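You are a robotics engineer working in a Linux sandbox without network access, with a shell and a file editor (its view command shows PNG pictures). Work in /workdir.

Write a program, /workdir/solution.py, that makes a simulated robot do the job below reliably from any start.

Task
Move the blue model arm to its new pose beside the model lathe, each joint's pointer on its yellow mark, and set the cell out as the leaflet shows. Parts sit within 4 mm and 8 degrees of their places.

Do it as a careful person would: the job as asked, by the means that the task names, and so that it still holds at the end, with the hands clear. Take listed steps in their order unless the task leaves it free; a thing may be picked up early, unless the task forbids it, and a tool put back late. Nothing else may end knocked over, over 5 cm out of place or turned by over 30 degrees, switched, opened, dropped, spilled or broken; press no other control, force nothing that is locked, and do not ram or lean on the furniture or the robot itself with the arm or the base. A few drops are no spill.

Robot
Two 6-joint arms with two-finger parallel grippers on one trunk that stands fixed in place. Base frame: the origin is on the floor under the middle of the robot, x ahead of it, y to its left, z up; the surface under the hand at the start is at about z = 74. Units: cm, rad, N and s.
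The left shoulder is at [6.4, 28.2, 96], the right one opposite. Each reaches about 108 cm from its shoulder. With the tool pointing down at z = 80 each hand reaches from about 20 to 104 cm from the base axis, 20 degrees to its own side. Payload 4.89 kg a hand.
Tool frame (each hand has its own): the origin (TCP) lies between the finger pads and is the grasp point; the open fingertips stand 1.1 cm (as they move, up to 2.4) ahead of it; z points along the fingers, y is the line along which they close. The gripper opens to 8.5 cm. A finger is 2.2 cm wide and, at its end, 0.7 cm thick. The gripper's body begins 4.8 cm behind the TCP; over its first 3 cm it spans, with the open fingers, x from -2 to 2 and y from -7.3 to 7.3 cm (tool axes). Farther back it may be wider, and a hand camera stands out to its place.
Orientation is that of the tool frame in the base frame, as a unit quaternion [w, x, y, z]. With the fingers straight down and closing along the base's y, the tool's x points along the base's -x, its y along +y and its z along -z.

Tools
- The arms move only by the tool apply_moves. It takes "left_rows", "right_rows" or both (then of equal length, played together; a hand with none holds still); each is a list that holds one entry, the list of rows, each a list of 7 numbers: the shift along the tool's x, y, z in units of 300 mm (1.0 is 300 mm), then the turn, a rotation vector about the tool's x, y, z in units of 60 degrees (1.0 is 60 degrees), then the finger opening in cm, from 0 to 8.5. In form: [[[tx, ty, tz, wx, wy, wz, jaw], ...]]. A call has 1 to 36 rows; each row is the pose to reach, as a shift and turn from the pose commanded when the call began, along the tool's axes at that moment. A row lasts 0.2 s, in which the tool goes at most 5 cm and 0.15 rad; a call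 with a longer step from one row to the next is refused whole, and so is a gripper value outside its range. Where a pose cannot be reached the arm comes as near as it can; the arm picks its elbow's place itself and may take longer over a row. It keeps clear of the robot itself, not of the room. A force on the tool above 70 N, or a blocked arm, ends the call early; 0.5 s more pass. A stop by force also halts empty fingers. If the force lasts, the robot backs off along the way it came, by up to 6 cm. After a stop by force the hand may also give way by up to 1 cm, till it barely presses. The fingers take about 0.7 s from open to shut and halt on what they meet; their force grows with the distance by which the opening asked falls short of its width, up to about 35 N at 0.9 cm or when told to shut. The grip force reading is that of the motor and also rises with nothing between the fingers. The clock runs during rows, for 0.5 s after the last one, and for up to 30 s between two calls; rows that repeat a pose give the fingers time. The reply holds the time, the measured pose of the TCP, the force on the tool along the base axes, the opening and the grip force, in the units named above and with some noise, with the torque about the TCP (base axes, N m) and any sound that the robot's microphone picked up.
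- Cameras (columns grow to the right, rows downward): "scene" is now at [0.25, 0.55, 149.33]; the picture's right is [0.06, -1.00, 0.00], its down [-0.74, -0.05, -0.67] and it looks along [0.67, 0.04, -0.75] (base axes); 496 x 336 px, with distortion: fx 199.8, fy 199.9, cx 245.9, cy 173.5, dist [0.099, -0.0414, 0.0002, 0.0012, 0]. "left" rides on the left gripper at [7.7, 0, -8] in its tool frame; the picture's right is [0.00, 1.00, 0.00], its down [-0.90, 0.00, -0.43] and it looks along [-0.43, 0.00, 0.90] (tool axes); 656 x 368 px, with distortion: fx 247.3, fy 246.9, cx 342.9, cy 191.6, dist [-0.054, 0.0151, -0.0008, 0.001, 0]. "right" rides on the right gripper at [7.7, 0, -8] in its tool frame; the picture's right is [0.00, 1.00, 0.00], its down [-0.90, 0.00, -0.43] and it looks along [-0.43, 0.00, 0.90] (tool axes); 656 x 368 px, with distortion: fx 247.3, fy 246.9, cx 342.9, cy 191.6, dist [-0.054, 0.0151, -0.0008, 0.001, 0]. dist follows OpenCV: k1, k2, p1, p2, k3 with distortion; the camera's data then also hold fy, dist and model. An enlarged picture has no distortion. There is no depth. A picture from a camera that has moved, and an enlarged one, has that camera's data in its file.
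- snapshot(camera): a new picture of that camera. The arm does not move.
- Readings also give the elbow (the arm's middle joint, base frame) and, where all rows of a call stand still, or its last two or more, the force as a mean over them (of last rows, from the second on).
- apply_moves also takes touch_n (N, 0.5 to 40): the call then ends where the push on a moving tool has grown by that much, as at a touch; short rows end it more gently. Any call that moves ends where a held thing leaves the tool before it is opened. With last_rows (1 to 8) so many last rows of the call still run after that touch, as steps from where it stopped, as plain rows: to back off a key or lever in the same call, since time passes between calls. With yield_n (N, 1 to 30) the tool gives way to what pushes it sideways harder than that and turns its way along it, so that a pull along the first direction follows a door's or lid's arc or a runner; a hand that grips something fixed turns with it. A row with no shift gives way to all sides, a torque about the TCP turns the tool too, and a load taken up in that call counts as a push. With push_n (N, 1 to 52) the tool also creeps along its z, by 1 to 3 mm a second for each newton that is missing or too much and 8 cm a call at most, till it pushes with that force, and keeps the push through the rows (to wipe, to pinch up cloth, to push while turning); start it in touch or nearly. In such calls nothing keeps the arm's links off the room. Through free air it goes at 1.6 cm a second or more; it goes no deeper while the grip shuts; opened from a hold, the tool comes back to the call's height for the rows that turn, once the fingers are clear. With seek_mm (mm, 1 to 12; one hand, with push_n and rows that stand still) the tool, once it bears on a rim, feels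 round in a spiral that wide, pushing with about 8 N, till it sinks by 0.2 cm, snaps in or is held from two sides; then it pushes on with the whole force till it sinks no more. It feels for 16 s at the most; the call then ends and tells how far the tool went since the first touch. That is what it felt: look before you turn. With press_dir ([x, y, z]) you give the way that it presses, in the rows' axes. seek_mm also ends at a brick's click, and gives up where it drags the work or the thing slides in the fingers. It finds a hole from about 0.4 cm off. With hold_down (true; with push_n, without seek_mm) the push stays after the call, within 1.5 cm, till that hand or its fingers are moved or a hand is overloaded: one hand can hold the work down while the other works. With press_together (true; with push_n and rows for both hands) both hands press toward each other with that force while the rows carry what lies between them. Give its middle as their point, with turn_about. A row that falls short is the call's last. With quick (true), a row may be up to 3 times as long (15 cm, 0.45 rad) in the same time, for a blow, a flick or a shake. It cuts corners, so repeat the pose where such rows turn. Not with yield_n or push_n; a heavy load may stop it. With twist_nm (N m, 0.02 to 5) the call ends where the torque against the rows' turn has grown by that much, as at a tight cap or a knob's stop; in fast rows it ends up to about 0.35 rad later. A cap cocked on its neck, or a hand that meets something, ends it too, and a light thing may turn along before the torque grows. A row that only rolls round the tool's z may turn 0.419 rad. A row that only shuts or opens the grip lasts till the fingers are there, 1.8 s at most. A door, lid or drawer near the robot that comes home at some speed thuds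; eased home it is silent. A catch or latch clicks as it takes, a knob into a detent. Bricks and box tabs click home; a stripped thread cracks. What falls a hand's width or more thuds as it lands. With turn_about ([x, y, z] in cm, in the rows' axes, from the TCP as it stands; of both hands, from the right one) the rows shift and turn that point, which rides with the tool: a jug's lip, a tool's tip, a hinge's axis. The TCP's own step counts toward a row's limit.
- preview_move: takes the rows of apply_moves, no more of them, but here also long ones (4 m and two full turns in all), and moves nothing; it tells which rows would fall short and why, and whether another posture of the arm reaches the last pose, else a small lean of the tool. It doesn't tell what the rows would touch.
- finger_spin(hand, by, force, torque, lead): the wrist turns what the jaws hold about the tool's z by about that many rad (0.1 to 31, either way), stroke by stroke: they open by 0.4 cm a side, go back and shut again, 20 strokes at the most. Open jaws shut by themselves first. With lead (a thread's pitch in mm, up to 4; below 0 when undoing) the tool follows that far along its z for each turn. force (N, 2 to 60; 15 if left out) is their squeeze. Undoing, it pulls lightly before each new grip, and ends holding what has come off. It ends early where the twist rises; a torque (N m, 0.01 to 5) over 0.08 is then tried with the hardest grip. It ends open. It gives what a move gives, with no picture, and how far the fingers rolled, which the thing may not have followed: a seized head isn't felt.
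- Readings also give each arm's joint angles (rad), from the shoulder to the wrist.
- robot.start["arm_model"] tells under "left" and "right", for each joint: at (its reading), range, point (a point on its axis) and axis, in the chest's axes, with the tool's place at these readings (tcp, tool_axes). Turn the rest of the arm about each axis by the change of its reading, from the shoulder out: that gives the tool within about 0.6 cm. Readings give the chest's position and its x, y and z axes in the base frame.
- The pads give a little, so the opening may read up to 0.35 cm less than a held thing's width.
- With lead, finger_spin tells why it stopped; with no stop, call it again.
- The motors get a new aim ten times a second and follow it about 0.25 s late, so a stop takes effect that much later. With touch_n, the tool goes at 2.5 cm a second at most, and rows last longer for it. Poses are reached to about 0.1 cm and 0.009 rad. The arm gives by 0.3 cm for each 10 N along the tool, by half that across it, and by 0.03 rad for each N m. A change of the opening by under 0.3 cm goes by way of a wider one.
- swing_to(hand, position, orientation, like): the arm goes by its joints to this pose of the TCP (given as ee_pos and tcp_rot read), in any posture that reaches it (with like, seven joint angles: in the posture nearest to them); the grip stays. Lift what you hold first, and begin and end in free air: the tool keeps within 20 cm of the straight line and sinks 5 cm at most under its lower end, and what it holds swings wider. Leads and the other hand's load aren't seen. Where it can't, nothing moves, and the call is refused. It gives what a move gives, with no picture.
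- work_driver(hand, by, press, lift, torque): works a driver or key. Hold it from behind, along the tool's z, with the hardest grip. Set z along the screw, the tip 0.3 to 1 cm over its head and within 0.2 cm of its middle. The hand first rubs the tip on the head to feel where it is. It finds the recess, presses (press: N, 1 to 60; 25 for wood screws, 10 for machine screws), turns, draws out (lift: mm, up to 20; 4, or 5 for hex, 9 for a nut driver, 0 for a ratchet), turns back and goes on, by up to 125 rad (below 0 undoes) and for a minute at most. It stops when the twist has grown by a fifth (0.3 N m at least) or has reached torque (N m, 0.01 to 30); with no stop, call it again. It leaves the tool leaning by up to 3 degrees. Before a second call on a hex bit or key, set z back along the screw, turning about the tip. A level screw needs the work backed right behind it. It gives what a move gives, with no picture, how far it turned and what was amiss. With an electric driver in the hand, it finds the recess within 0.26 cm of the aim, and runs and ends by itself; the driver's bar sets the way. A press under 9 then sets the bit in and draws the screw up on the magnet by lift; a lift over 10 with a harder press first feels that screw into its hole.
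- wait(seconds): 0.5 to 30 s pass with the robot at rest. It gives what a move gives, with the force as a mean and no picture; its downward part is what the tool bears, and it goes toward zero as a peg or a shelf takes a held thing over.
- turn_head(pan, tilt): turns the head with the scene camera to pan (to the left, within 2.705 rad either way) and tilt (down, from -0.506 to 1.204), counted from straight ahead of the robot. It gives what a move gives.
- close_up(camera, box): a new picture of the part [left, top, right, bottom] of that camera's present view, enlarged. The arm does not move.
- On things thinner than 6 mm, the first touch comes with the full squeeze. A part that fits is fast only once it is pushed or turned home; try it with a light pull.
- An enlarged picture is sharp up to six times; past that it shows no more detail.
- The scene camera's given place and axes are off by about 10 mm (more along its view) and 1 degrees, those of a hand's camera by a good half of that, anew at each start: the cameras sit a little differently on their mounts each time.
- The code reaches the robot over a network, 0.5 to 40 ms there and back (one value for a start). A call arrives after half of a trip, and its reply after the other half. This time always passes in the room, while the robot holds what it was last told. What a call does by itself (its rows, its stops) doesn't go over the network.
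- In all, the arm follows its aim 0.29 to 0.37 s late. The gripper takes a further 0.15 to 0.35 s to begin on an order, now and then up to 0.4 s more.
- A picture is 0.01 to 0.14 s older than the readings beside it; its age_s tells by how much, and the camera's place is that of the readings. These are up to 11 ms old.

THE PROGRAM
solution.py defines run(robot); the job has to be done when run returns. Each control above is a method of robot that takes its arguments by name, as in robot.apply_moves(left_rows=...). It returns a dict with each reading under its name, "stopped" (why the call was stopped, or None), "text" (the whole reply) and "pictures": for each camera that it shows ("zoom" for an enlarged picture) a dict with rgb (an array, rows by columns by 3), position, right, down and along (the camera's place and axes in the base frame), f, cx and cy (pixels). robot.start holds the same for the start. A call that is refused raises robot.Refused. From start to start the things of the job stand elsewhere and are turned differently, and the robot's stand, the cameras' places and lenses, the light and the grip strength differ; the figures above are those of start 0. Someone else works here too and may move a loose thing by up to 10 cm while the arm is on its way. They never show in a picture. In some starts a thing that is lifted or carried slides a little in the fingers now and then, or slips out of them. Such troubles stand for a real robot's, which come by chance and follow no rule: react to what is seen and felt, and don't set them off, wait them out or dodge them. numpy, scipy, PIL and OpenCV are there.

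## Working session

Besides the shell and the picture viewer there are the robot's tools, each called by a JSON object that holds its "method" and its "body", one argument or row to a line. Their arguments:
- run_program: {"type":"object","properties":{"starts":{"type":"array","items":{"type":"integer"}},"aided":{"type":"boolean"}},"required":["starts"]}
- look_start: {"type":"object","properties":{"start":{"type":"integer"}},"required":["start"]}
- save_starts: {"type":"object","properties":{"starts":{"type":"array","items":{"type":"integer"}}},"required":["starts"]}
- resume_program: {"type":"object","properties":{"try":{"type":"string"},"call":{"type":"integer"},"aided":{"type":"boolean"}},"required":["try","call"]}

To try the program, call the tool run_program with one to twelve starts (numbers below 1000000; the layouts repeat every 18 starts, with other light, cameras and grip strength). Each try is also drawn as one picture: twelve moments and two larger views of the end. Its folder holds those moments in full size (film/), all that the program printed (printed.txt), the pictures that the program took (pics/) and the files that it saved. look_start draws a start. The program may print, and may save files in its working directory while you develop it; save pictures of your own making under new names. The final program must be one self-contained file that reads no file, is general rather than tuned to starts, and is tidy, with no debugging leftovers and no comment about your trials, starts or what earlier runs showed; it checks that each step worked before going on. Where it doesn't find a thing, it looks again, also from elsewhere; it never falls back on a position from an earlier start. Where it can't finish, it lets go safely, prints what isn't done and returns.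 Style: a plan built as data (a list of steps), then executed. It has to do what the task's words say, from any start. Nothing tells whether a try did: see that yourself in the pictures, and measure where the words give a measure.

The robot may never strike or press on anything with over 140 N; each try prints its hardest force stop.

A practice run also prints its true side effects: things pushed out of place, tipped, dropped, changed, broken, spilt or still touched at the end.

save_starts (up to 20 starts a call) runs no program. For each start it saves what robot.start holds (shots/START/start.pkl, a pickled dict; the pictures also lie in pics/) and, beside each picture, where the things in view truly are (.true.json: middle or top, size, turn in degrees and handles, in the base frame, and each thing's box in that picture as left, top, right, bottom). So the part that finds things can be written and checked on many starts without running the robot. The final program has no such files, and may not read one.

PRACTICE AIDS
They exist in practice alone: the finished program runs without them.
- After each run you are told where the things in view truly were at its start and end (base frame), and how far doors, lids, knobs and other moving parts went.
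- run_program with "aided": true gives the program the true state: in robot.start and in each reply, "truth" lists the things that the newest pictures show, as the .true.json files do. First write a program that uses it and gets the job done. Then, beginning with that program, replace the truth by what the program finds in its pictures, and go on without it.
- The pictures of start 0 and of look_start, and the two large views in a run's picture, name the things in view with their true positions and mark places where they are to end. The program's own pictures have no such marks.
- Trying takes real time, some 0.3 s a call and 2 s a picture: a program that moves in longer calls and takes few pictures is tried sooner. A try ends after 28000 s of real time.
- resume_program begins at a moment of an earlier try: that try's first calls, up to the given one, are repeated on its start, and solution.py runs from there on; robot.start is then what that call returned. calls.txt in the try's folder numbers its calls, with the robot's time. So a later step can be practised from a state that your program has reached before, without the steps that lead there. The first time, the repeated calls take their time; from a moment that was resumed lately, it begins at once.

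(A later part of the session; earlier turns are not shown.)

```bash
cd /workdir; cat dev/p6_*.py dev/p7_*.py
```

```text
# ---------------------------------------------------------------- finding things by their colours

# A tone's three shades: how much redder than blue, less green than both, and brighter it is than the board.
SHADES = np.float32([[1, 0, -1], [0.5, -1, 0.5], [1 / 3, 1 / 3, 1 / 3]]).T
COLOURS = {     # the shades of each colour, and how far they stray
    "table": ((0.30, 0.035, -0.50), (0.06, 0.025, 0.22)),
    "board": ((0.00, 0.00, -0.05), (0.03, 0.015, 0.17)),
    "light": ((0.03, 0.00, -0.25), (0.06, 0.02, 0.35)),
    "grey": ((-0.03, 0.01, -0.55), (0.06, 0.02, 0.33)),
    "dark": ((-0.12, 0.04, -0.85), (0.09, 0.03, 0.33)),
    "blue": ((-0.72, 0.08, -0.75), (0.25, 0.05, 0.36)),
    "yellow": ((1.05, -0.33, -0.45), (0.35, 0.17, 0.36)),
}


def palette(model):
    return [list(COLOURS).index(solid.colour) for solid in model.solids]


class Sight:
    """How strongly each pixel of a view speaks for each colour, against what is known to lie there."""

    def __init__(self, view, ground, others):
        self.view = view
        shades = (view.tone[::LATTICE, ::LATTICE] - view.camera.white) @ SHADES
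        likely = np.array([np.log((1 + norm((shades - mean) / stray) ** 2 / 4) ** -3 / np.prod(stray))
                           for mean, stray in COLOURS.values()])
        ends, free = view.lattice
        parts = np.array([thing.body.reached(view.eye, ends) for thing in (*ground, *others)])
        parts = parts.reshape(-1, *shades.shape[:2])
        backdrop = likely[:5].max(0)
        for thing, here in zip((*ground, *others), (parts == parts.min(0)) & (parts < 1)):
            known = likely[:, here][palette(thing.model)].max(0)
            backdrop[here] = known if thing in ground else np.maximum(known, backdrop[here])
        self.odds = (likely - backdrop).clip(-2, 2)
        self.depth = np.pad((FAR * parts.min(0).clip(max=1) + 1)[1:-1, 1:-1], 1) * free.reshape(backdrop.shape)

    def at(self, seen, colours):
        """The odds for these colours at points in the camera's frame, and which of the points show."""
        pixels = (self.view.project(seen) / LATTICE + 0.5).astype(int)
        row, column = pixels[..., 1].clip(0, len(self.depth) - 1), pixels[..., 0].clip(0, len(self.depth[0]) - 1)
        shown = (self.depth[row, column] > seen[..., 2]) & (seen[..., 2] > 1)
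        return self.odds[colours, row, column] * shown, shown


def facets(thing, eye):
    """Points evenly spread over what the eye sees of a thing: points, colours, links and the area of each."""
    body = thing.body
    ticks = spread(-1.1 * body.radius, 1.1 * body.radius, np.clip(body.radius / 11, 0.3, 0.8))
    plane = np.linalg.svd([body.middle - eye])[2][1:]
    rays = body.middle - eye + grid(ticks, ticks) @ turn("z", 27)[:2, :2] @ plane
    parts = body.entries(eye, eye + rays)
    hit = np.isfinite(parts.min(0))
    colours, links = np.array([palette(thing.model), [s.link for s in thing.model.solids]])[:, parts.argmin(0)[hit]]
    return eye + parts.min(0)[hit, None] * rays[hit], colours, links, (ticks[1] - ticks[0]) ** 2


def likeness(thing, sights, variants):
    """For each variant of the thing's link poses, the summed odds for it and the area on which they rest."""
    moves = variants @ np.linalg.inv(thing.links)
    sums = np.zeros((2, len(variants)))
    for sight in sights:
        points, colours, links, area = facets(thing, sight.view.eye)
        for link in np.unique(links):
            seen = carry(inverse(sight.view.pose) @ moves[:, link], points[links == link])
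            sums += area * np.sum(sight.at(seen, colours[links == link]), -1)
    return sums


def sweep(thing, sights, spots):
    """The thing standing upright on the best of some spots that lie close together, and the odds for it."""
    best = (0.0, None)
    colour = palette(thing.model)[0]
    feet = [sight.at(carry(inverse(sight.view.pose), spots + [0, 0, 0.6]), colour)[0] for sight in sights]
    spots = spots[np.sum(feet, 0) > 0]
    if not len(spots):
        return best
    middle = spots.mean(0)
    for yaw in range(0, 360 // thing.model.alike, 15):
        trial = replace(thing, pose=shift(*middle) @ turn("z", yaw))
        variants = np.tile(trial.links, (len(spots), 1, 1, 1))
        variants[:, :, :3, 3] += (spots - middle)[:, None]
        odds = likeness(trial, sights, variants)[0]
        if odds.max() > best[0]:
            best = (odds.max(), replace(thing, pose=variants[odds.argmax(), 0]))
    return best


def polish(thing, sights, slack):
    """Move a thing, by about slack, to where the colours bear it out best."""
    slack = thing.freedom(slack)
    chance = np.random.default_rng(0)
    for scale in np.geomspace(1, 0.2, 6):
        steps = scale * slack * chance.normal(size=(30 * np.count_nonzero(slack), 10))
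        odds = likeness(thing, sights, np.array([thing.varied(step).links for step in steps]))[0]
        thing = thing.varied(steps[np.argsort(-odds)[:6]].mean(0))
    return thing


def testimony(thing, signs, views, others):
    """For each view and sign, 1 if the sign is there, -1 if it is not, and 0 if its place does not show."""
    points = np.array([carry(thing.links[sign.link], [sign.on, sign.beside]) for sign in signs]).reshape(-1, 3)
    votes = []
    for view in views:
        shown = view.shows(points, others) & ~thing.body.hides(view.eye, points + 0.005 * (view.eye - points), -0.03)
        tones = sample(view.tone, view.pixels(points)[None])[0]
        contrast = dot(tones[::2] - tones[1::2], np.array([sign.differs for sign in signs]))
        votes.append((contrast - 1).clip(-1, 1) * shown[::2] * shown[1::2])
    return np.array(votes)


def face(thing, views, others):
    """The thing turned as its signs tell, and whether they leave no doubt."""
    model = thing.model
    if model is ARM:
        ways = [thing.varied(np.array([0, 0, 0, 0, 0, 1, -1, 0, 0, 0]) * wrap(DETENT * k)) for k in range(24)]
    else:
        ways = [replace(thing, pose=thing.pose @ turn("z", 360 * k / model.alike))
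                for k in range(model.alike // model.same)]
    if len(ways) == 1:
        return thing, True
    votes = np.array([testimony(way, model.signs, views, others).sum() for way in ways])
    plain = votes.max() > 0.5 and votes.max() - np.median(votes) > 1
    return ways[votes.argmax() if plain or model is not ARM else 0], plain


def dial_ring(arm, joint, angles):
    """The points that a joint's pointer would point at, at these angles, on either side of the arm."""
    links = np.array([arm_links(np.where(np.arange(4) == joint, angle, arm.angles))[joint + 1] for angle in angles])
    return carry(arm.pose @ links, np.multiply(DIALS[joint], [(1, 1, 1), (1, -1, 1)])).reshape(-1, 3)


def read_dial(arm, joint, view, others):
    """The angle of the detent at which a joint's yellow mark stands, or None if the view does not show it plainly."""
    if joint:
        hub = replace(ARM, solids=[solid for solid in ARM.solids if solid.link == joint + 1][:2])
        arm = replace(fit(replace(arm, model=hub), [view], others, [0.15] * 3, [0.25, 0.15, 0.1])[0], model=ARM)
    angles = np.arange(-180.0, 180)
    points = dial_ring(arm, joint, angles)
    shown = view.shows(points, others) & ~arm.body.hides(view.eye, points + 0.005 * (view.eye - points), -0.03)
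    redness = (sample(view.tone, view.pixels(points)[None])[0] - view.camera.white) @ SHADES[:, 0]
    yellow = (shown & (redness > 0.35)).reshape(-1, 2).any(1)
    if not 6 <= yellow.sum() <= 36:
        return None
    middle = np.exp(1j * np.radians(angles[yellow])).mean()
    angle = np.angle(middle, deg=True)
    detent = DETENT * round(angle / DETENT)
    whole = shown.reshape(-1, 2).any(1)[np.abs(wrap(angles - angle)) < 20].all()
    return detent if whole and abs(middle) > 0.97 and abs(angle - detent) < DETENT / 3 else None

# ---------------------------------------------------------------- the cell as it is known

ROOMY, TIGHT = 2.5, 0.6     # the clearance that is sought, and the least that will do
OVER_ALL = BOARD_HEIGHT + TALLEST + 4       # at this height the tool passes over any loose part


class Cell:
    """What is known of the table, and how to move and look about in it."""

    def __init__(self, robot):
        self.link = Link(robot)
        self.hands = [Hand(self.link, side) for side in SIDES]
        self.scene = Camera(self.link, "scene")
        self.cameras = {hand: Camera(self.link, hand.side, hand) for hand in self.hands}
        self.board, self.ground, self.fixed = None, [], []
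        self.surveys = 0            # how often the whole table has been looked over
        self.parts = {}             # each part as it was last seen
        self.missing = set(PARTS)   # the parts that have to be looked for
        self.seated = {}            # the place of each part that was seen to sit on its pegs
        self.marks = {}             # the angle of each joint's yellow mark
        self.doubtful = set()       # the parts that need a close look before they are gripped
        self.calibrated = self.checked = False

    def set_board(self, pose):
        self.board = pose
        self.ground = [Thing(model, pose) for model in (BOARD, TABLE)]
        self.pegs = Thing(PEGS, pose)
        self.fixed = [Thing(model, pose) for model in (LATHE, LEAFLET)]

    def other(self, hand):
        return self.hands[1 - self.hands.index(hand)]

    def nearer(self, point):
        return self.hands[0 if point[1] > 0 else 1]

    def standing(self, *without):
        """Everything that stands up from the table, but for the parts named."""
        return self.fixed + [part for name, part in self.parts.items() if name not in without]

    def spots(self, xs, ys):
        """The points of the table and the board at these x and y of the board's frame, where a part can stand."""
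        spots = grid(xs, ys, [-1.2])
        spots[(np.abs(spots[:, :2]) < (22, 15)).all(1), 2] = 0
        spots = carry(self.board, spots[(np.abs(spots[:, 0]) < 64) & (spots[:, 1] > -22)])
        for thing in self.fixed:
            spots = spots[~thing.body.hides(self.board[:3, 3] + [0, 0, 1e4], spots + [0, 0, 0.5], 0.5)]
        return spots

    def patch(self, xs, ys, height=0.0):
        """The corners of a piece of the table, given in the board's frame."""
        return carry(self.board, grid(xs, ys, [-1.2, height]))

    def on_board(self, pose):
        return inverse(self.board) @ pose

    # -- moving

    def clearance(self, hand, tools, opening, things, near=(), load=None):
        """How far the arm and its load keep from everything at these tool poses, up to ROOMY.

        The ground and the things in near are well known, so the distance from them counts threefold.
        """
        if ease(hand.side, tools) < 4:
            return -np.inf
        middles, radii = arm_balls(hand.side, tools, opening)
        middles, radii = middles.reshape(-1, 3), np.tile(radii, len(tools))
        least = 3 * min(thing.body.clearance(middles, radii, ROOMY / 3) for thing in (*self.ground, self.pegs, *near))
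        if load is not None:
            middles = np.vstack([middles, carry(tools, load).reshape(-1, 3)])
            radii = np.r_[radii, np.zeros(len(tools) * len(load))]
        for thing in things:
            if least > 0:
                least = thing.body.clearance(middles, radii, least)
        if least > 0:
            others, sizes = self.other(hand).balls()
            least = min(least, (cdist(middles, others) - sizes - radii[:, None]).min() - 0.5)
        return least

    def route(self, hand, start, goal, opening, things, load=None, lowest=0.0):
        """The lowest and shortest clear way between two tool poses, as the poses at its corners; or None."""
        def clearance(tools):
            return self.clearance(hand, tools, opening, things, load=load)

        def raised(pose, height):
            return shift(z=max(0, height - pose[2, 3])) @ pose

        def leg(one, other):
            key = (one.tobytes(), other.tobytes())
            if key not in legs:
                legs[key] = clearance(stations(straight(hand.side, one, other)))
            return legs[key]

        wanted = min(clearance(start[None]), clearance(goal[None])) - 0.1
        legs, options = {}, []
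        for height in max(lowest, min(start[2, 3], goal[2, 3])) + np.array([0, 2, 5, 8, 12, 16, 20, 25, 32]):
            first, last = raised(start, height), raised(goal, height)
            middle = straight(hand.side, first, last)([0.5])[0]
            climb = (first[2, 3] - start[2, 3]) + (last[2, 3] - goal[2, 3])
            vias = [[]] + [[shift(x, y) @ middle] for x, y in grid(*[[-20, -12, -6, 0, 6, 12, 20]] * 2) if x or y]
            for via in vias:
                corners = [start, first, *via, last, goal]
                length = norm(np.diff([pose[:3, 3] for pose in corners], axis=0)).sum()
                options.append((length + (4 * climb if load is not None else 0) + 5 * len(via), corners))
        best = (min(TIGHT, wanted), None)
        for _, corners in sorted(options, key=lambda option: option[0]) if wanted > -1 else ():
            corners = [pose for pose, before in zip(corners, [None, *corners]) if not np.array_equal(pose, before)]
            least = ROOMY
            for one, other in zip(corners, corners[1:]):
                least = min(least, leg(one, other)) if least > best[0] else least
            if least > best[0]:
                best = (least, corners[1:])
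            if least >= min(wanted, 0.8 * ROOMY):
                break
        return best[1]

    def travel(self, hand, goal):
        """Take the empty hand to a pose, high over the loose parts if it is far; tell whether there was a way."""
        far = norm((goal - hand.aim)[:2, 3]) > 8 or apart(hand.aim, goal)[1] > 45
        corners = self.route(hand, hand.aim, goal, hand.opening, self.standing(), lowest=OVER_ALL * far)
        if corners:
            hand.go(*corners, pace=FREE)
        return corners is not None

    def park(self, *hands):
        for hand in hands:
            rest = shift(34, SIDES[hand.side] * 47, 110) @ tool_down(0)
            if apart(hand.aim, rest)[0] > 2 and not self.travel(hand, rest):
                raise Trouble(f"the {hand.side} hand has no way back to rest")

    # -- looking

    def shoot(self, camera, points):
        balls = [np.concatenate(both) for both in zip(*[hand.balls() for hand in self.hands])]
        return camera.shoot(points, balls)

    def look(self, hand, points, azimuth, elevation, distance, others=()):
        """A picture of the points, or None if there is no place near the one named from which they show.

        At azimuth 0 the camera looks from the board's front toward its back, at 90 toward its left.
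        """
        camera = self.cameras[hand]
        target = (points.min(0) + points.max(0)) / 2
        for steeper, farther in ((0, 0), (0, 6), (10, 0), (10, 6), (20, 6)):
            tool = camera.viewpoint(target, heading(self.board) + 90 + azimuth, min(elevation + steeper, 85),
                                    distance + farther)
            eye = (tool @ camera.seat)[:3, 3]
            if (in_sight(eye, points, self.other(hand).balls(), others).mean() > 0.7
                    and self.clearance(hand, tool[None], hand.opening, self.standing()) > 0.9 * ROOMY
                    and self.travel(hand, tool)):
                return self.shoot(camera, points)
        return None

    def look_round(self, hand, points, azimuths, elevation, distance, others, count=2):
        """Pictures of the points from up to count sides that differ well."""
        views = {}
        for azimuth in azimuths:
            if len(views) < count and all(abs(wrap(azimuth - taken)) >= 45 for taken in views):
                view = self.look(hand, points, azimuth, elevation, distance, others)
                views.update({azimuth: view} if view else {})
        return list(views.values())
```

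```bash
cd /workdir; cat dev/p8_*.py dev/load.py dev/zm.py
```

```text
# ---------------------------------------------------------------- keeping track of the parts

ANY_WAY = [1, 1, 0.5, 5, 5, 5, 0, 5, 5, 8]      # how far a rough pose may be off, as fit takes it
UPRIGHT = [1, 1, 0, 0, 0, 5, 0, 3, 3, 5]
ALL_SIDES = (0, 60, -60, 30, -30, 90, -90, 130, -130, 180)


def tour(cell):
    """Pictures of the whole table from all three cameras; each tour takes them from other sides."""
    skew = (0, 25, -25)[cell.surveys % 3]
    cell.surveys += 1
    views = []
    for hand in cell.hands:
        outward = SIDES[hand.side]
        cell.park(cell.other(hand))
        middle, side = cell.patch([-22, 22], [-15, 9]), cell.patch([-21 * outward, -55 * outward], [-18, 24], 5)
        sights = [(middle, 0, 52, 42), (middle, -90, 68, 40), (middle, -140, 78, 38), (side, -90, 70, 48),
                  (side, 0, 75, 50), (side, 90, 70, 48), (middle, 90, 68, 40)]
        views += [cell.look(hand, points, outward * azimuth + skew, elevation, distance)
                  for points, azimuth, elevation, distance in sights]
    cell.park(*cell.hands)
    views += [cell.shoot(cell.scene, cell.patch(xs, [-19, 22], 8)) for xs in ([-60, -15], [-24, 24], [15, 60])]
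    return [view for view in views if view]


def survey(cell):
    """Find the board, learn from it how the cameras sit and see colours, and find the parts."""
    view = cell.shoot(cell.scene, grid([40, 100], [-45, 45], [BOARD_HEIGHT]))
    cell.set_board(spot_board(view))
    cell.set_board(fit(cell.ground[0], [view], cell.fixed, [5, 5, 0, 0, 0, 5], [3, 1.5, 0.8])[0].pose)
    cell.parts = {"unseen": Thing(Model("unseen", [box("grey", 130, (-22, 50), (0, TALLEST - 1))]), cell.board)}
    views = tour(cell)
    cell.parts = {}
    cameras = [cell.scene, *cell.cameras.values()]
    for reaches, ink in (([4, 2.5, 1.5, 0.8, 0.5], False), ([0.5, 0.3, 0.2, 0.15], True)):
        board, counts = fit(cell.ground[0], views, cell.fixed, [5, 5, 0, 0, 0, 3], reaches, cameras, ink)
        cell.set_board(board.pose)
    blank = carry(cell.board, grid(spread(-21, 21, 1), spread(-14, 2, 1), [0]))
    for camera in cameras:
        own = [view for view in views if view.camera is camera]
        if support(counts[[view in own for view in views]]) < 0.35:
            raise Trouble(f"the {camera.name} camera does not show the board's printed outlines where they belong")
        camera.white = np.median(np.vstack([sample(view.tone, view.pixels(blank)[None])[0][view.shows(blank, cell.fixed)]
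                                            for view in own]), 0)
    cell.calibrated = True
    search_table(cell, views)


def levelled(cell, thing):
    """The thing standing upright on the surface under its middle."""
    x, y, z = cell.on_board(thing.pose)[:3, 3]
    level = min([-1.2, 0, *[place[2] for place in thing.model.places]], key=lambda level: abs(level - z))
    return replace(thing, pose=shift(*thing.pose[:2, 3], BOARD_HEIGHT + level) @ turn("z", heading(thing.pose)))


def borne_out(thing, counts, sights):
    odds, area = likeness(thing, sights, thing.links[None])[:, 0]
    return support(counts) > 0.4 and odds > 0.6 * area > 0


def measure(cell, name, rough, views):
    """Fit a part to the views and note it; tell whether they bear it out, and whether they show its front."""
    others = cell.standing(name)
    sights = [Sight(view, cell.ground, others) for view in views]
    for scale in (0, 1, 3):
        thing = polish(rough, sights, scale * 0.8 * np.array(ANY_WAY)) if scale else rough
        thing, counts = fit(thing, views, others, ANY_WAY, [0.8, 0.5, 0.3, 0.2])
        level = levelled(cell, thing)
        if (np.array(apart(level.pose, thing.pose)) < (0.3, 2.5)).all():
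            thing, counts = fit(level, views, others, UPRIGHT, [0.3, 0.2])
        if borne_out(thing, counts, sights):
            cell.parts[name], plain = face(thing, views, others)
            return True, plain
    return False, False


def detect(cell, name, views, tiles):
    """Look for a part on some tiles of spots, and note it if it is there."""
    sights = [Sight(view, cell.ground, cell.standing(name)) for view in views]
    sought = cell.parts.get(name, Thing(PARTS[name], cell.board))
    rough = max((sweep(sought, sights, spots) for spots in tiles), key=lambda result: result[0])[1]
    if rough:
        found, plain = measure(cell, name, polish(rough, sights, 0.8 * np.array(ANY_WAY)), views)
        if found:
            cell.missing.discard(name)
            (cell.doubtful.discard if plain else cell.doubtful.add)(name)


def search_table(cell, views):
    tiles = [cell.spots(x + spread(0, 26, 1.5), y + spread(0, 26, 1.5)) for x, y in grid(range(-65, 65, 26), [-22, 4])]
    for name in PARTS:
        if name in cell.missing:
            detect(cell, name, views, tiles)


def find_missing(cell):
    """Look for each missing part round where it was last seen, and then all over the table."""
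    for name in PARTS:
        if name in cell.missing and name in cell.parts:
            x, y, _ = cell.on_board(cell.parts[name].pose)[:3, 3]
            hand = cell.nearer(cell.parts[name].pose[:3, 3])
            cell.park(cell.other(hand))
            region = cell.patch([x - 15, x + 15], [y - 15, y + 15], 8)
            views = cell.look_round(hand, region, ALL_SIDES, 65, 44, [], 3)
            detect(cell, name, views, [cell.spots(x + spread(-15, 15, 1.2), y + spread(-15, 15, 1.2))])
    if cell.missing:
        search_table(cell, tour(cell))
    if cell.missing:
        raise Trouble("no picture shows the " + " or the ".join(sorted(cell.missing)))


def lose(cell, name, seen):
    """Note that a part is not where it was thought to be, and break off."""
    cell.missing.add(name)
    cell.seated.pop(name, None)
    raise Trouble(seen)


def review(cell):
    """With the hands out of the way, see that each loose part still stands where it did."""
    cell.park(*cell.hands)
    view = cell.shoot(cell.scene, np.vstack([part.skin(5) for part in cell.parts.values()]))
    for name, part in cell.parts.items():
        odds, area = likeness(part, [Sight(view, cell.ground, cell.standing(name))], part.links[None])[:, 0]
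        if name not in cell.seated and area > 10 and odds < 0.3 * area:
            lose(cell, name, f"the {name} is no longer where it stood")


def local_board(cell, views, others):
    """The board's pose as these views of one hand show it; the hand's small errors are in it."""
    return fit(cell.ground[0], views, others, [0.2, 0.2, 0, 0, 0, 0.4], [0.35, 0.2, 0.15], ink=True)[0].pose


def examine(cell, hand, name, views=()):
    """Measure a part from close by and from two sides, and note whether it sits on its pegs."""
    part, others = cell.parts[name], cell.standing(name)
    sides = ALL_SIDES
    if part.model is ARM:
        across = heading(cell.on_board(part.links[1]))
        sides = sorted(wrap(across + np.array([0, 25, -25, 45, -45, 180, 155, 205, 135, 225])),
                       key=lambda side: abs(side) / 4 + 90 - abs(90 - abs(wrap(side - across))))
    views = [*views, *cell.look_round(hand, part.skin(2), sides, 40, 16 + 1.2 * part.body.radius, others, 2 - len(views))]
    found, plain = measure(cell, name, part, views) if views else (False, False)
    if not found:
        lose(cell, name, f"a close look does not show the {name} where it should be")
    if plain:
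        cell.doubtful.discard(name)
    part = cell.parts[name]
    stands = inverse(local_board(cell, views, cell.standing())) @ part.pose
    cell.seated.pop(name, None)
    for place, way in itertools.product(part.model.places, same_ways(part.model)):
        distance, angle = apart(shift(*place) @ way, stands)
        if distance < 0.3 and angle < (8 if part.model is ARM else 4) and lean(stands) < 2:
            cell.seated[name] = place
    if part.model is ARM and name in cell.seated:
        cell.parts[name] = part.varied(np.array([0, 0, 0, 0, 0, -1, 1, 0, 0, 0]) * heading(stands))


def same_ways(model):
    return [turn("z", 360 * k / model.same) for k in range(model.same)]


def track(cell, hand, name, thing, slack):
    """A part as the hand's camera shows it from where the hand is, or None if it is not near the pose given."""
    view = cell.shoot(cell.cameras[hand], thing.skin(2))
    if not view:
        return None
    others = cell.standing(name)
    sights = [Sight(view, cell.ground, others)]
    for scale in (0, 1):
        rough = polish(thing, sights, slack) if scale else thing
        seen, counts = fit(rough, [view], others, slack, [0.5, 0.3, 0.2, 0.12])
        if borne_out(seen, counts, sights):
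            return seen
    return None
import glob,sys,os,pickle,json,time
for _f in sorted(glob.glob('/workdir/dev/p[0-9]_*.py')): exec(compile(open(_f).read(),_f,'exec'),globals())
np.set_printoptions(suppress=True,linewidth=220,precision=3)
def mont(ims,cols,sc=1.0,out='/tmp/m.png'):
    h=max(i.shape[0] for i in ims)+2; w=max(i.shape[1] for i in ims)+2; o=[]
    for im in ims:
        c=np.zeros((h,w,3),np.uint8); c[:im.shape[0],:im.shape[1]]=im
        o.append(cv2.resize(c,None,fx=sc,fy=sc,interpolation=cv2.INTER_AREA if sc<1 else cv2.INTER_CUBIC) if sc!=1 else c)
    while len(o)%cols: o.append(o[0]*0)
    cv2.imwrite(out,np.vstack([np.hstack(o[i:i+cols]) for i in range(0,len(o),cols)]))
def records(run):
    out=[]
    with open(glob.glob(f'/workdir/runs/{run}/rec.pkl')[0],'rb') as f:
        while True:
            try: out.append(pickle.load(f))
            except EOFError: return out
def zooms(run): return [(i,k['camera'],r) for i,(n,k,r) in enumerate(records(run)) if n=='close_up']
def upright(p):
    im=p['rgb'][...,::-1].copy(); return im[::-1,::-1].copy() if p['down'][2]>0.05 else im
def text(im,s,y=14): cv2.putText(im,str(s),(3,y),0,0.5,(0,255,0),1); return im
class Fake:
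    Refused=RuntimeError
    def __init__(s,start): s.start=start
def rebuild(run):
    """cell and views (with .n = call number, .truth) from a record"""
    rec=records(run); cell=Cell(Fake(rec[0][2])); cams={c.name:c for c in [cell.scene,*cell.cameras.values()]}; views=[]
    for i,(n,k,r) in enumerate(rec):
        cell.link.readings.update(r)
        if n=='close_up':
            v=View(cams[k['camera']],r['pictures']['zoom'],[np.concatenate(b) for b in zip(*[h.balls() for h in cell.hands])])
            v.n=i; v.truth=r.get('truth'); v.rgb=r['pictures']['zoom']['rgb']; v.tools={h.side:h.pose for h in cell.hands}; views.append(v)
    return cell,views
def draw(v,things,others=(),ink=False,S=1.0,col=(0,255,0)):
    im=cv2.resize(v.rgb[...,::-1],None,fx=S,fy=S,interpolation=cv2.INTER_CUBIC)
    for t in things:
        m,l=visible_marks(t,v,[o for o in others if o is not t],ink)
        if len(m):
            for u in (v.pixels(carry(t.links[l],m)[:,0])+.5)*S-.5: im[int(round(u[1])),int(round(u[0]))]=col
    if v.given[2,1]>0.05: im=im[::-1,::-1].copy()
    return text(im,f'{getattr(v,"n","")} {v.camera.name}')
NAMES={'model plinth':PLINTH,'model station':STATION,'model drilling machine':DRILL,'model magazine':MAGAZINE,'model fence':FENCE,'blue model arm':ARM}
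def truths(lists):
    seen={}; joints={}
    for L in lists:
        for t in L or []:
            if t['name'] in NAMES: seen[(t['name'],round(t['centre'][0]/3),round(t['centre'][1]/3)) if t['name']=='model fence' else t['name']]=t
            elif 'now' in t: joints[t['name']]=t['now']
    out=[]
    for t in seen.values():
        m=NAMES[t['name']]; T=shift(*t['centre'][:2],t['foot_top_z'][0])@turn('z',t['yaw'])
        if t['tilt']>3: T=shift(*t['centre'])@turn('y',-t['tilt'])@turn('z',t['yaw'])@shift(z=-t['size'][2]/2)
        out.append(Thing(m,T,np.array([joints.get('model '+k,d) for k,d in zip(('turret','upper arm','forearm','wrist'),(0,-30,60,15))]) if m is ARM else (0,0,0,0)))
    return out
def calibrated(run):
    cell,views=rebuild(run); f=f'/tmp/cal_{run}.pkl'; cams=[cell.scene,*cell.cameras.values()]
    if not os.path.exists(f):
        cell.set_board(spot_board(views[0])); b,c=fit(cell.ground[0],views[:1],cell.fixed,[5,5,0,0,0,5],[3,1.5,.8]); cell.set_board(b.pose)
        b,c=fit(b,views[:18],cell.fixed,[5,5,0,0,0,3],[4,2.5,1.5,.8,.5],cams); cell.set_board(b.pose)
        b,c=fit(b,views[:18],cell.fixed,[5,5,0,0,0,3],[.5,.3,.2,.15],cams,True)
        pickle.dump((b.pose,[c.mount for c in cams]),open(f,'wb'))
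    b,ms=pickle.load(open(f,'rb')); cell.set_board(b)
    for c,m in zip(cams,ms): c.mount=m
    return cell,views
RUNS=[os.path.basename(p) for p in sorted(glob.glob('/workdir/runs/01[23]_*'))]
def whiten(cell,views):
    pts=carry(cell.board,grid(spread(-21,21,1),spread(-14,2,1),[0]))
    for c in [cell.scene,*cell.cameras.values()]:
        c.white=np.median(np.vstack([sample(v.tone,v.pixels(pts)[None])[0][v.shows(pts,cell.fixed)] for v in views if v.camera is c]),0)
def spots(cell,xs,ys):
    g=grid(xs,ys,[-1.2]); g[(np.abs(g[:,0])<22)&(np.abs(g[:,1])<15),2]=0
    g=carry(cell.board,g); ok=np.ones(len(g),bool)
    for t in cell.fixed: ok&=~t.body.hides(g[0]+[0,0,1e4],g+[0,0,.5],1.0)
    return g[ok]
def err(t,T):
    best=None
    for u in T:
        if u.model is t.model:
            for k in range(t.model.same):
                s=step_of(inverse(u.pose@turn('z',360*k/t.model.same))@t.pose); s[:2]=(t.pose-u.pose)[:2,3]
                if best is None or norm(s[:3])+abs(s[5])/100<norm(best[:3])+abs(best[5])/100: best=np.r_[s,(np.array(t.angles)-u.angles)]
    return best if t.model is ARM or best is None else best[:6]
class _Cam:
    def __init__(s,name,mount): s.name=name; s.mount=mount; s.white=np.zeros(3)
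def oldviews(run,names):
    cams={'left':_Cam('left',nudge([-.445,-.135,-1.462,.056,.585,.279])),'right':_Cam('right',nudge([-.112,.227,-1.17,.086,.351,-.42]))}; out=[]
    for p in pickle.load(open(glob.glob(f'/workdir/runs/{run}*/pics.pkl')[0],'rb')):
        if p['name'] in names:
            v=View(cams[p['hand']],p,(np.array([[0,0,-999.]]),np.array([1.]))); v.rgb=p['rgb']; v.n=p['name']; out.append(v)
    return out
def layout(k):
    st=pickle.load(open(f'/workdir/shots/{k}/start.pkl','rb')); cell=Cell(Fake(st))
    L=[json.load(open(f))['things'] for f in glob.glob(f'/workdir/shots/{k}/pics/*.true.json')]; T=truths(L)
    p=st['pictures']['scene']; v=View(cell.scene,p,None); cell.set_board(spot_board(v)); v.balls=[np.concatenate(b) for b in zip(*[h.balls() for h in cell.hands])]; b=cell.board; cell.rough=b
    cell.set_board(shift(59+5*round((b[0,3]+2*(k==15)-59)/5),5*round(b[1,3]/5),75.2)@turn('z',-90))
    for t in T:
        n=[n for n in PARTS if PARTS[n] is t.model and n not in cell.parts][0]; cell.parts[n]=replace(t,angles=np.array(FOLDED,float))
    for h in cell.hands: put(cell,h,shift(34,SIDES[h.side]*47,110)@tool_down(0))
    return cell
def put(cell,h,pose):
    q=Rotation.from_matrix(pose[:3,:3]).as_quat(); cell.link.readings[h.side+'_tcp_rot']=[q[3],*q[:3]]; cell.link.readings[h.side+'_ee_pos']=pose[:3,3].tolist(); h.aim=pose
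exec(open('/workdir/dev/load.py').read())
run,cols,sc=sys.argv[1],int(sys.argv[2]),float(sys.argv[3]); z=zooms(run)
if len(sys.argv)>4: z=[x for x in z if int(sys.argv[4])<=x[0]<=int(sys.argv[5])]
mont([text(upright(r['pictures']['zoom']),f'{i} {c}') for i,c,r in z],cols,sc)
```

```bash
cd /workdir; cat dev/p9_*.py
```

```text
# ---------------------------------------------------------------- gripping and carrying

HOVER = PEG_HEIGHT + 1.1    # how high over the board a part is carried


@dataclass(eq=False)
class Carry:
    name: str
    hand: Hand
    grasp: Grasp
    goal: np.ndarray
    cost: float


def back_off(thing, grasp, tool=None):
    """The pose, clear of the thing, from which the open hand slides along its fingers to a grasp."""
    tool = thing.tool(grasp) if tool is None else tool
    balls = gripper_balls(grasp.opening)
    for distance in range(3, 20):
        pose = tool @ shift(z=-distance)
        if thing.body.clearance(carry(pose, balls[:, :3]), balls[:, 3], ROOMY) > 0.85 * ROOMY:
            break
    return pose


def access(cell, hand, thing, grasp, others):
    """How much room the open hand has as it slides to a grasp."""
    tool = thing.tool(grasp)
    if ease(hand.side, tool[None]) < 4:
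        return -np.inf
    tools = stations(straight(hand.side, back_off(thing, grasp), tool))
    lathe = cell.fixed[0]
    return cell.clearance(hand, tools, grasp.opening, [one for one in others if one is not lathe], near=[thing, lathe])


def room_for(thing, others):
    skin = thing.skin(1.0)
    return min(other.body.clearance(skin, np.zeros(len(skin)), 10) for other in others)


def lifted(thing, tool):
    """The tool pose at which a thing is held at carrying height over where it stands."""
    return shift(z=max(thing.pose[2, 3], BOARD_HEIGHT) + HOVER - thing.body.low[2]) @ tool


def best_carry(cell, name, thing, goals, others):
    """The roomiest and lowest way in which one hand takes a thing to one of the goals, or None."""
    ends = [replace(thing, pose=goal) for goal in goals]
    ends = [end for end in ends if room_for(replace(end, pose=shift(z=0.7) @ end.pose), others) > TIGHT]
    options = []
    for hand, grasp in itertools.product(cell.hands, thing.model.grasps if ends else ()):
        first = access(cell, hand, thing, grasp, others)
        for end in ends if first > TIGHT else ():
            room = min(first, access(cell, hand, end, grasp, others))
            if room > TIGHT:
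                spare = min(20, *[ease(hand.side, one.tool(grasp)[None]) for one in (thing, end)])
                turning = extent(straight(hand.side, thing.tool(grasp), end.tool(grasp)))[1]
                options.append((turning / 400 - room - grasp.merit - spare / 20, hand, grasp, end))
    best = None
    for cost, hand, grasp, end in sorted(options, key=lambda option: option[0])[:8]:
        if best and best.cost <= cost:
            break
        start, goal = lifted(thing, thing.tool(grasp)), lifted(end, end.tool(grasp))
        corners = cell.route(hand, start, goal, grasp.width, others, carry(inverse(thing.tool(grasp)), thing.skin(1.5)))
        if corners:
            cost += (max(corner[2, 3] for corner in corners) - max(start[2, 3], goal[2, 3])) / 2
            if not best or cost < best.cost:
                best = Carry(name, hand, grasp, end.pose, cost)
    return best


def resting_places(cell, thing, others, toward):
    """Poses in which a thing can stand free of everything, those that make the shortest way to a point first."""
    spots = np.vstack([cell.spots([PARKED[0], -1], [PARKED[1], -2]),
                       cell.spots([-45, -37, -29, 29, 37, 45], range(-14, 20, 8))])
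    detours = norm(spots - thing.pose[:3, 3]) + norm(spots - toward)
    for spot in spots[np.argsort(detours)]:
        for yaw in sorted(range(0, 360 // thing.model.same, 90), key=lambda yaw: abs(wrap(yaw))):
            there = replace(thing, pose=shift(*spot) @ turn("z", heading(cell.board) + yaw))
            if room_for(there, others) > 3 and room_for(there, [cell.pegs]) > 1.5:
                yield there


def next_carry(cell, name, place):
    """The next carry toward a part's place: straight there, a part that is in the way, or to the other hand."""
    thing, others = cell.parts[name], cell.standing(name)
    goals = [cell.board @ shift(*place) @ way for way in same_ways(thing.model)]
    direct = best_carry(cell, name, thing, goals, others)
    if direct:
        return direct
    for blocker in cell.parts.keys() - cell.seated.keys() - {name}:
        rest = cell.standing(name, blocker)
        if best_carry(cell, name, thing, goals, rest):
            moved = cell.parts[blocker]
            for there in itertools.islice(resting_places(cell, moved, rest + [thing], moved.pose[:3, 3]), 30):
                aside = best_carry(cell, blocker, moved, [there.pose], rest + [thing])
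                if aside and best_carry(cell, name, thing, goals, rest + [there]):
                    return aside
    for there in itertools.islice(resting_places(cell, thing, others, goals[0][:3, 3]), 40):
        first = best_carry(cell, name, thing, [there.pose], others)
        if first and best_carry(cell, name, there, goals, others):
            return first
    return None


def grip(cell, hand, name, grasp, slack):
    """Close the hand on a part, looking on the way and before closing that it is still there."""
    def glance(limit):
        before = cell.parts[name]
        seen = track(cell, hand, name, before, slack)
        if not seen:
            lose(cell, name, f"the hand's camera does not show the {name} where it was")
        cell.parts[name] = seen
        distance, angle = apart(before.tool(grasp), seen.tool(grasp))
        if distance > limit or angle > 10 * limit:
            cell.doubtful.add(name)
            raise Trouble(f"the {name} stands {distance:.1f} cm and {angle:.0f} degrees from where it was seen")

    hand.set_fingers(grasp.opening)
    if not cell.travel(hand, back_off(cell.parts[name], grasp)):
        raise Trouble(f"the {hand.side} hand has no way to the {name}")
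    glance(1.0)
    hand.way_out = back_off(cell.parts[name], grasp)
    hand.go(hand.way_out)
    hand.go(cell.parts[name].tool(grasp), touch_n=12)
    glance(0.5)
    hand.set_fingers(0.0)
    hand.grasp, hand.holds = grasp, name
    if abs(hand.gap - grasp.width) > 0.45:
        lose(cell, name, f"the fingers closed to {hand.gap:.1f} cm on the {name}, which is {grasp.width} cm wide")


def release(cell, hand):
    """Open the fingers and draw them back, clear of what they held."""
    part, grasp = cell.parts[hand.holds], hand.grasp
    hand.way_out = back_off(part, grasp, hand.aim)
    hand.holds = hand.load = None
    hand.set_fingers(grasp.opening)
    hand.go(hand.way_out)
    hand.way_out = None


def follow_load(cell, hand):
    """See how the part lies in the fingers now; it can only have slid along their pads."""
    name = hand.holds
    across = np.abs(hand.load[1, :3])
    held = replace(cell.parts[name], pose=hand.pose @ hand.load)
    cell.parts[name] = held
    seen = abs(hand.gap - hand.grasp.width) < 0.45 and track(
        cell, hand, name, held, [*(0.05 + 0.5 * (1 - across)), *(0.4 + 6 * across)])
    if not seen:
        lose(cell, name, f"the {name} is no longer in the fingers as it was; they are {hand.gap:.1f} cm apart")
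    cell.parts[name], hand.load = seen, inverse(hand.pose) @ seen.pose


def set_down(cell, hand, goal):
    """Lower the part to its goal, and feel for the pegs if it comes to rest short of it."""
    tool = goal @ inverse(hand.load)
    hand.go(shift(z=hand.aim[2, 3] - tool[2, 3]) @ tool)
    hand.glide(straight(hand.side, hand.aim, shift(z=-0.3) @ tool), GENTLE, touch_n=8)
    if hand.pose[2, 3] - tool[2, 3] > 0.3:
        down = (hand.aim[:3, :3].T @ [0, 0, -1]).tolist()
        hand.send([hand.aim] * 5, push_n=10, seek_mm=4, press_dir=down)
    cell.parts[hand.holds] = replace(cell.parts[hand.holds], pose=hand.pose @ hand.load)


def perform(cell, job):
    name, hand = job.name, job.hand
    cell.park(cell.other(hand))
    level = lean(cell.parts[name].pose) < 1
    grip(cell, hand, name, job.grasp, [0.5, 0.5, 0, 0, 0, 3] if level else [0.5, 0.5, 0.2, 2, 2, 3])
    cell.parts[name] = track(cell, hand, name, cell.parts[name], [0.3, 0.3, 0, 0, 0, 3]) or cell.parts[name]
    hand.load, hand.way_out = inverse(hand.pose) @ cell.parts[name].pose, None
    hand.go(lifted(cell.parts[name], hand.aim))
    follow_load(cell, hand)
    others = cell.standing(name)
    end = replace(cell.parts[name], pose=job.goal)
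    corners = cell.route(hand, hand.aim, lifted(end, job.goal @ inverse(hand.load)), hand.gap, others,
                         carry(inverse(hand.pose), cell.parts[name].skin(1.5)))
    if not corners:
        raise Trouble(f"there is no clear way for the {name} as it lies in the fingers")
    hand.go(*corners, pace=CARRYING)
    follow_load(cell, hand)
    x, y, _ = cell.on_board(job.goal)[:3, 3]
    view = cell.shoot(cell.cameras[hand], cell.patch([x - 9, x + 9], [y - 9, y + 9]))
    set_down(cell, hand, local_board(cell, [view], cell.standing()) @ cell.on_board(job.goal))
    release(cell, hand)
    examine(cell, hand, name, [cell.shoot(cell.cameras[hand], cell.patch([x - 7, x + 7], [y - 7, y + 7], 3))])


def set_out(cell, model, place):
    """Make one carry toward getting a part of this kind onto its pegs."""
    review(cell)
    names = [name for name in PARTS if PARTS[name] is model and name not in cell.seated]
    for name in sorted(names, key=lambda name: apart(cell.parts[name].pose, cell.board @ shift(*place))[0]):
        if name in cell.doubtful:
            examine(cell, cell.nearer(cell.parts[name].pose[:3, 3]), name)
            cell.park(*cell.hands)
        job = next_carry(cell, name, place)
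        if job:
            return perform(cell, job)
    raise Trouble(f"neither hand has a clear way to take the {model.name} to its place")


def let_go(cell):
    """Put down what is held, and bring both hands clear."""
    for hand in sorted(cell.hands, key=lambda hand: hand.grasp in BASE_GRASPS):
        if hand.load is not None:
            name = hand.holds
            if hand.gap > 0.3:
                hand.glide(straight(hand.side, hand.aim, shift(z=BOARD_HEIGHT - 1.7 - (hand.aim @ hand.load)[2, 3])
                                    @ hand.aim), GENTLE, touch_n=6)
            cell.parts[name] = replace(cell.parts[name], pose=hand.pose @ hand.load)
            cell.missing.add(name)
        if hand.holds:
            release(cell, hand)
        elif hand.way_out is not None:
            hand.go(hand.way_out)
            hand.way_out = None


# ---------------------------------------------------------------- the model arm's joints

ON_MARK = 4.0       # how many degrees a pointer may stand off its mark


def read_marks(cell):
    """Read where the yellow mark stands on each of the arm's dials."""
    hand = cell.hands[1]
    cell.park(cell.other(hand))
    arm, others = cell.parts["arm"], cell.standing("arm")
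    for azimuth, elevation in ((0, 25), (-90, 55), (180, 60), (90, 55), (-130, 60), (130, 60), (25, 35), (-25, 35)):
        view = len(cell.marks) < len(JOINTS) and cell.look(hand, arm.skin(2), azimuth, elevation, 28)
        if view:
            seen = fit(arm, [view], others, [0.2, 0.2, 0.1, 0, 0, 0, 1, 2, 2, 4], [0.4, 0.25, 0.15])[0]
            for joint in set(range(len(JOINTS))) - cell.marks.keys():
                dial = cell.shoot(cell.cameras[hand], dial_ring(seen, joint, range(0, 360, 30)))
                mark = read_dial(seen, joint, dial, others) if dial else None
                cell.marks.update({} if mark is None else {joint: mark})
    if len(cell.marks) < len(JOINTS):
        raise Trouble("not every dial shows its yellow mark")


def steady_base(cell):
    """Hold the arm's base with one hand, so that it stays on its pegs; the other hand is returned."""
    for hand in cell.hands:
        if hand.holds:
            return cell.other(hand)
    hand = cell.hands[0]
    cell.park(cell.other(hand))
    rooms = [access(cell, hand, cell.parts["arm"], grasp, cell.standing("arm", "plinth")) for grasp in BASE_GRASPS]
    room, grasp = max(zip(rooms, BASE_GRASPS), key=lambda option: option[0] + option[1].merit * (option[0] > TIGHT))
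    if room < TIGHT:
        raise Trouble("the hand has no room to hold the arm's base")
    grip(cell, hand, "arm", grasp, [0.2, 0.2, 0.1])
    return cell.other(hand)


def between(path, pitch):
    """Joint angles all along a path, at most pitch apart."""
    return np.vstack([np.linspace(one, other, 2 + int(np.abs(other - one).max() / pitch))
                      for one, other in zip(path, path[1:])])


def joint_path(cell, goal):
    """Joint angles that take the arm to a goal clear of everything, with its shoulder raised if need be."""
    arm, others = cell.parts["arm"], cell.standing("arm", "plinth")
    paths = [[arm.angles, goal]]
    for lift, short in itertools.product((30, 45), (10, 7, 0)):
        early = goal - [short * np.sign(goal[0] - arm.angles[0]), 0, 0, 0]
        paths.append([arm.angles, np.r_[arm.angles[0], goal[1] - lift, goal[2:]], early - [0, lift, 0, 0], early, goal])
    wanted = min(0.9, room_for(arm, others) - 0.1)
    for path in paths:
        if all(room_for(replace(arm, angles=angles), others) > wanted for angles in between(path, 5)):
            return path
    return None


def best_lead(cell, hand, grasps, path):
    """The roomiest of the grasps by which a hand can lead the arm along a path, or None."""
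    others = cell.standing("arm")
    arms = [replace(cell.parts["arm"], angles=angles) for angles in between(path, 8)]
    options = []
    for grasp in grasps:
        tools = np.array([arm.tool(grasp) for arm in arms])
        room = min(access(cell, hand, arms[0], grasp, others), access(cell, hand, arms[-1], grasp, others),
                   cell.clearance(hand, tools, grasp.width, others))
        if room > TIGHT:
            options.append((room + grasp.merit, grasp))
    return max(options, key=lambda option: option[0])[1] if options else None


def turn_joints(cell, joints):
    """Make one stroke toward getting these joints onto their marks, and measure what it did."""
    hand = steady_base(cell)
    angles, marks = cell.parts["arm"].angles, np.array([cell.marks[joint] for joint in range(len(JOINTS))])
    wrist = joints == [3]
    led = np.isin(range(len(JOINTS)), joints)
    path = joint_path(cell, np.where(led, marks, angles)) or joint_path(cell, np.r_[marks[:3], angles[3]])
    if not path:
        raise Trouble("the arm cannot get to its marks without touching something")
    grasp = best_lead(cell, hand, HAND_GRASPS if wrist else FOREARM_GRASPS, path)
    while not grasp and len(path) == 2 and np.abs(path[1] - path[0]).max() > 20:
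        path[1] = (path[0] + path[1]) / 2
        grasp = best_lead(cell, hand, HAND_GRASPS if wrist else FOREARM_GRASPS, path)
    if not grasp:
        raise Trouble("the hand has no room to move the arm")
    grip(cell, hand, "arm", grasp, [0.15, 0.15, 0.1, 0, 0, 0, 1, 1, 1, 3])
    lead(cell, hand, path[1:], np.array([0, 0, 0, 1]) if wrist else np.array([1, 1, 1, 0]))
    release(cell, hand)
    examine(cell, hand, "arm")


def lead(cell, hand, path, free):
    """Move the gripped link so that the free joints go through the angles of a path."""
    arm, link = cell.parts["arm"], hand.grasp.link
    on_link = inverse(arm.links[link]) @ hand.aim
    for corner in path:
        start, step = cell.parts["arm"].angles, free * (corner - cell.parts["arm"].angles)

        def way(parts):
            return np.array([arm.pose @ arm_links(start + part * step)[link] @ on_link for part in parts])

        reached = hand.glide(way, GENTLE, touch_n=40)
        parts = np.linspace(0, 1, 50)
        part = 1 if reached else parts[np.argmin([sum(apart(pose, hand.pose)) for pose in way(parts)])]
        cell.parts["arm"] = replace(arm, angles=start + part * step)
        if not reached:
            cell.doubtful.add("arm")
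            raise Trouble(f"the arm's joints would not go on; the hand felt {norm(hand.force):.0f} N")


def on_marks(cell, joints):
    return all(abs(cell.parts["arm"].angles[joint] - cell.marks[joint]) < ON_MARK for joint in joints)


def free_base(cell):
    let_go(cell)
    cell.park(cell.hands[0])
    examine(cell, cell.hands[1], "arm")


def check_all(cell):
    """Look at every part once more, and leave the hands at rest."""
    for name in PARTS:
        hand = cell.nearer(cell.parts[name].pose[:3, 3])
        cell.park(cell.other(hand))
        examine(cell, hand, name)
    cell.park(*cell.hands)
    cell.checked = True


# ---------------------------------------------------------------- the plan

@dataclass(eq=False)
class Step:
    aim: str
    done: callable      # tells from what has been seen whether the aim is reached
    act: callable       # one go at it
    goes: int = 6


def seating(aim, model, index=0):
    place = model.places[index]
    return Step(aim, lambda cell: place in cell.seated.values(), lambda cell: set_out(cell, model, place), 8)


def turning(aim, *joints):
    return Step(aim, lambda cell: on_marks(cell, joints), lambda cell: turn_joints(cell, list(joints)), 8)


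PLAN = [
    Step("find the board", lambda cell: cell.calibrated, survey, 3),
    Step("find the parts", lambda cell: not cell.missing, find_missing, 12),
    seating("set the plinth on its pegs", PLINTH),
    seating("set the arm on the plinth", ARM),
    Step("read the yellow marks", lambda cell: len(cell.marks) == len(JOINTS), read_marks, 3),
    turning("turn the shoulder and the elbow to their marks", 1, 2),
    turning("turn the wrist to its mark", 3),
    turning("swing the arm to the lathe", 0),
    Step("let go of the arm", lambda cell: not any(hand.holds for hand in cell.hands), free_base),
    seating("set the station on its pegs", STATION),
    seating("set the drill on its pegs", DRILL),
    seating("set the magazine on its pegs", MAGAZINE),
    seating("set the right fence on its pegs", FENCE, 0),
    seating("set the left fence on its pegs", FENCE, 1),
    Step("look the cell over", lambda cell: cell.checked, check_all, 3),
]


def run(robot):
    cell = Cell(robot)
    goes = dict.fromkeys(PLAN, 0)
    while step := next((step for step in PLAN if not step.done(cell)), None):
        if goes[step] == step.goes:
            print("Not done:", "; ".join(later.aim for later in PLAN[PLAN.index(step):]))
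            break
        goes[step] += 1
        try:
            step.act(cell)
        except Trouble as trouble:
            print(f"{step.aim}: {trouble}")
            let_go(cell)
    else:
        print("The cell is set out.")
    let_go(cell)
    cell.park(*cell.hands)
```

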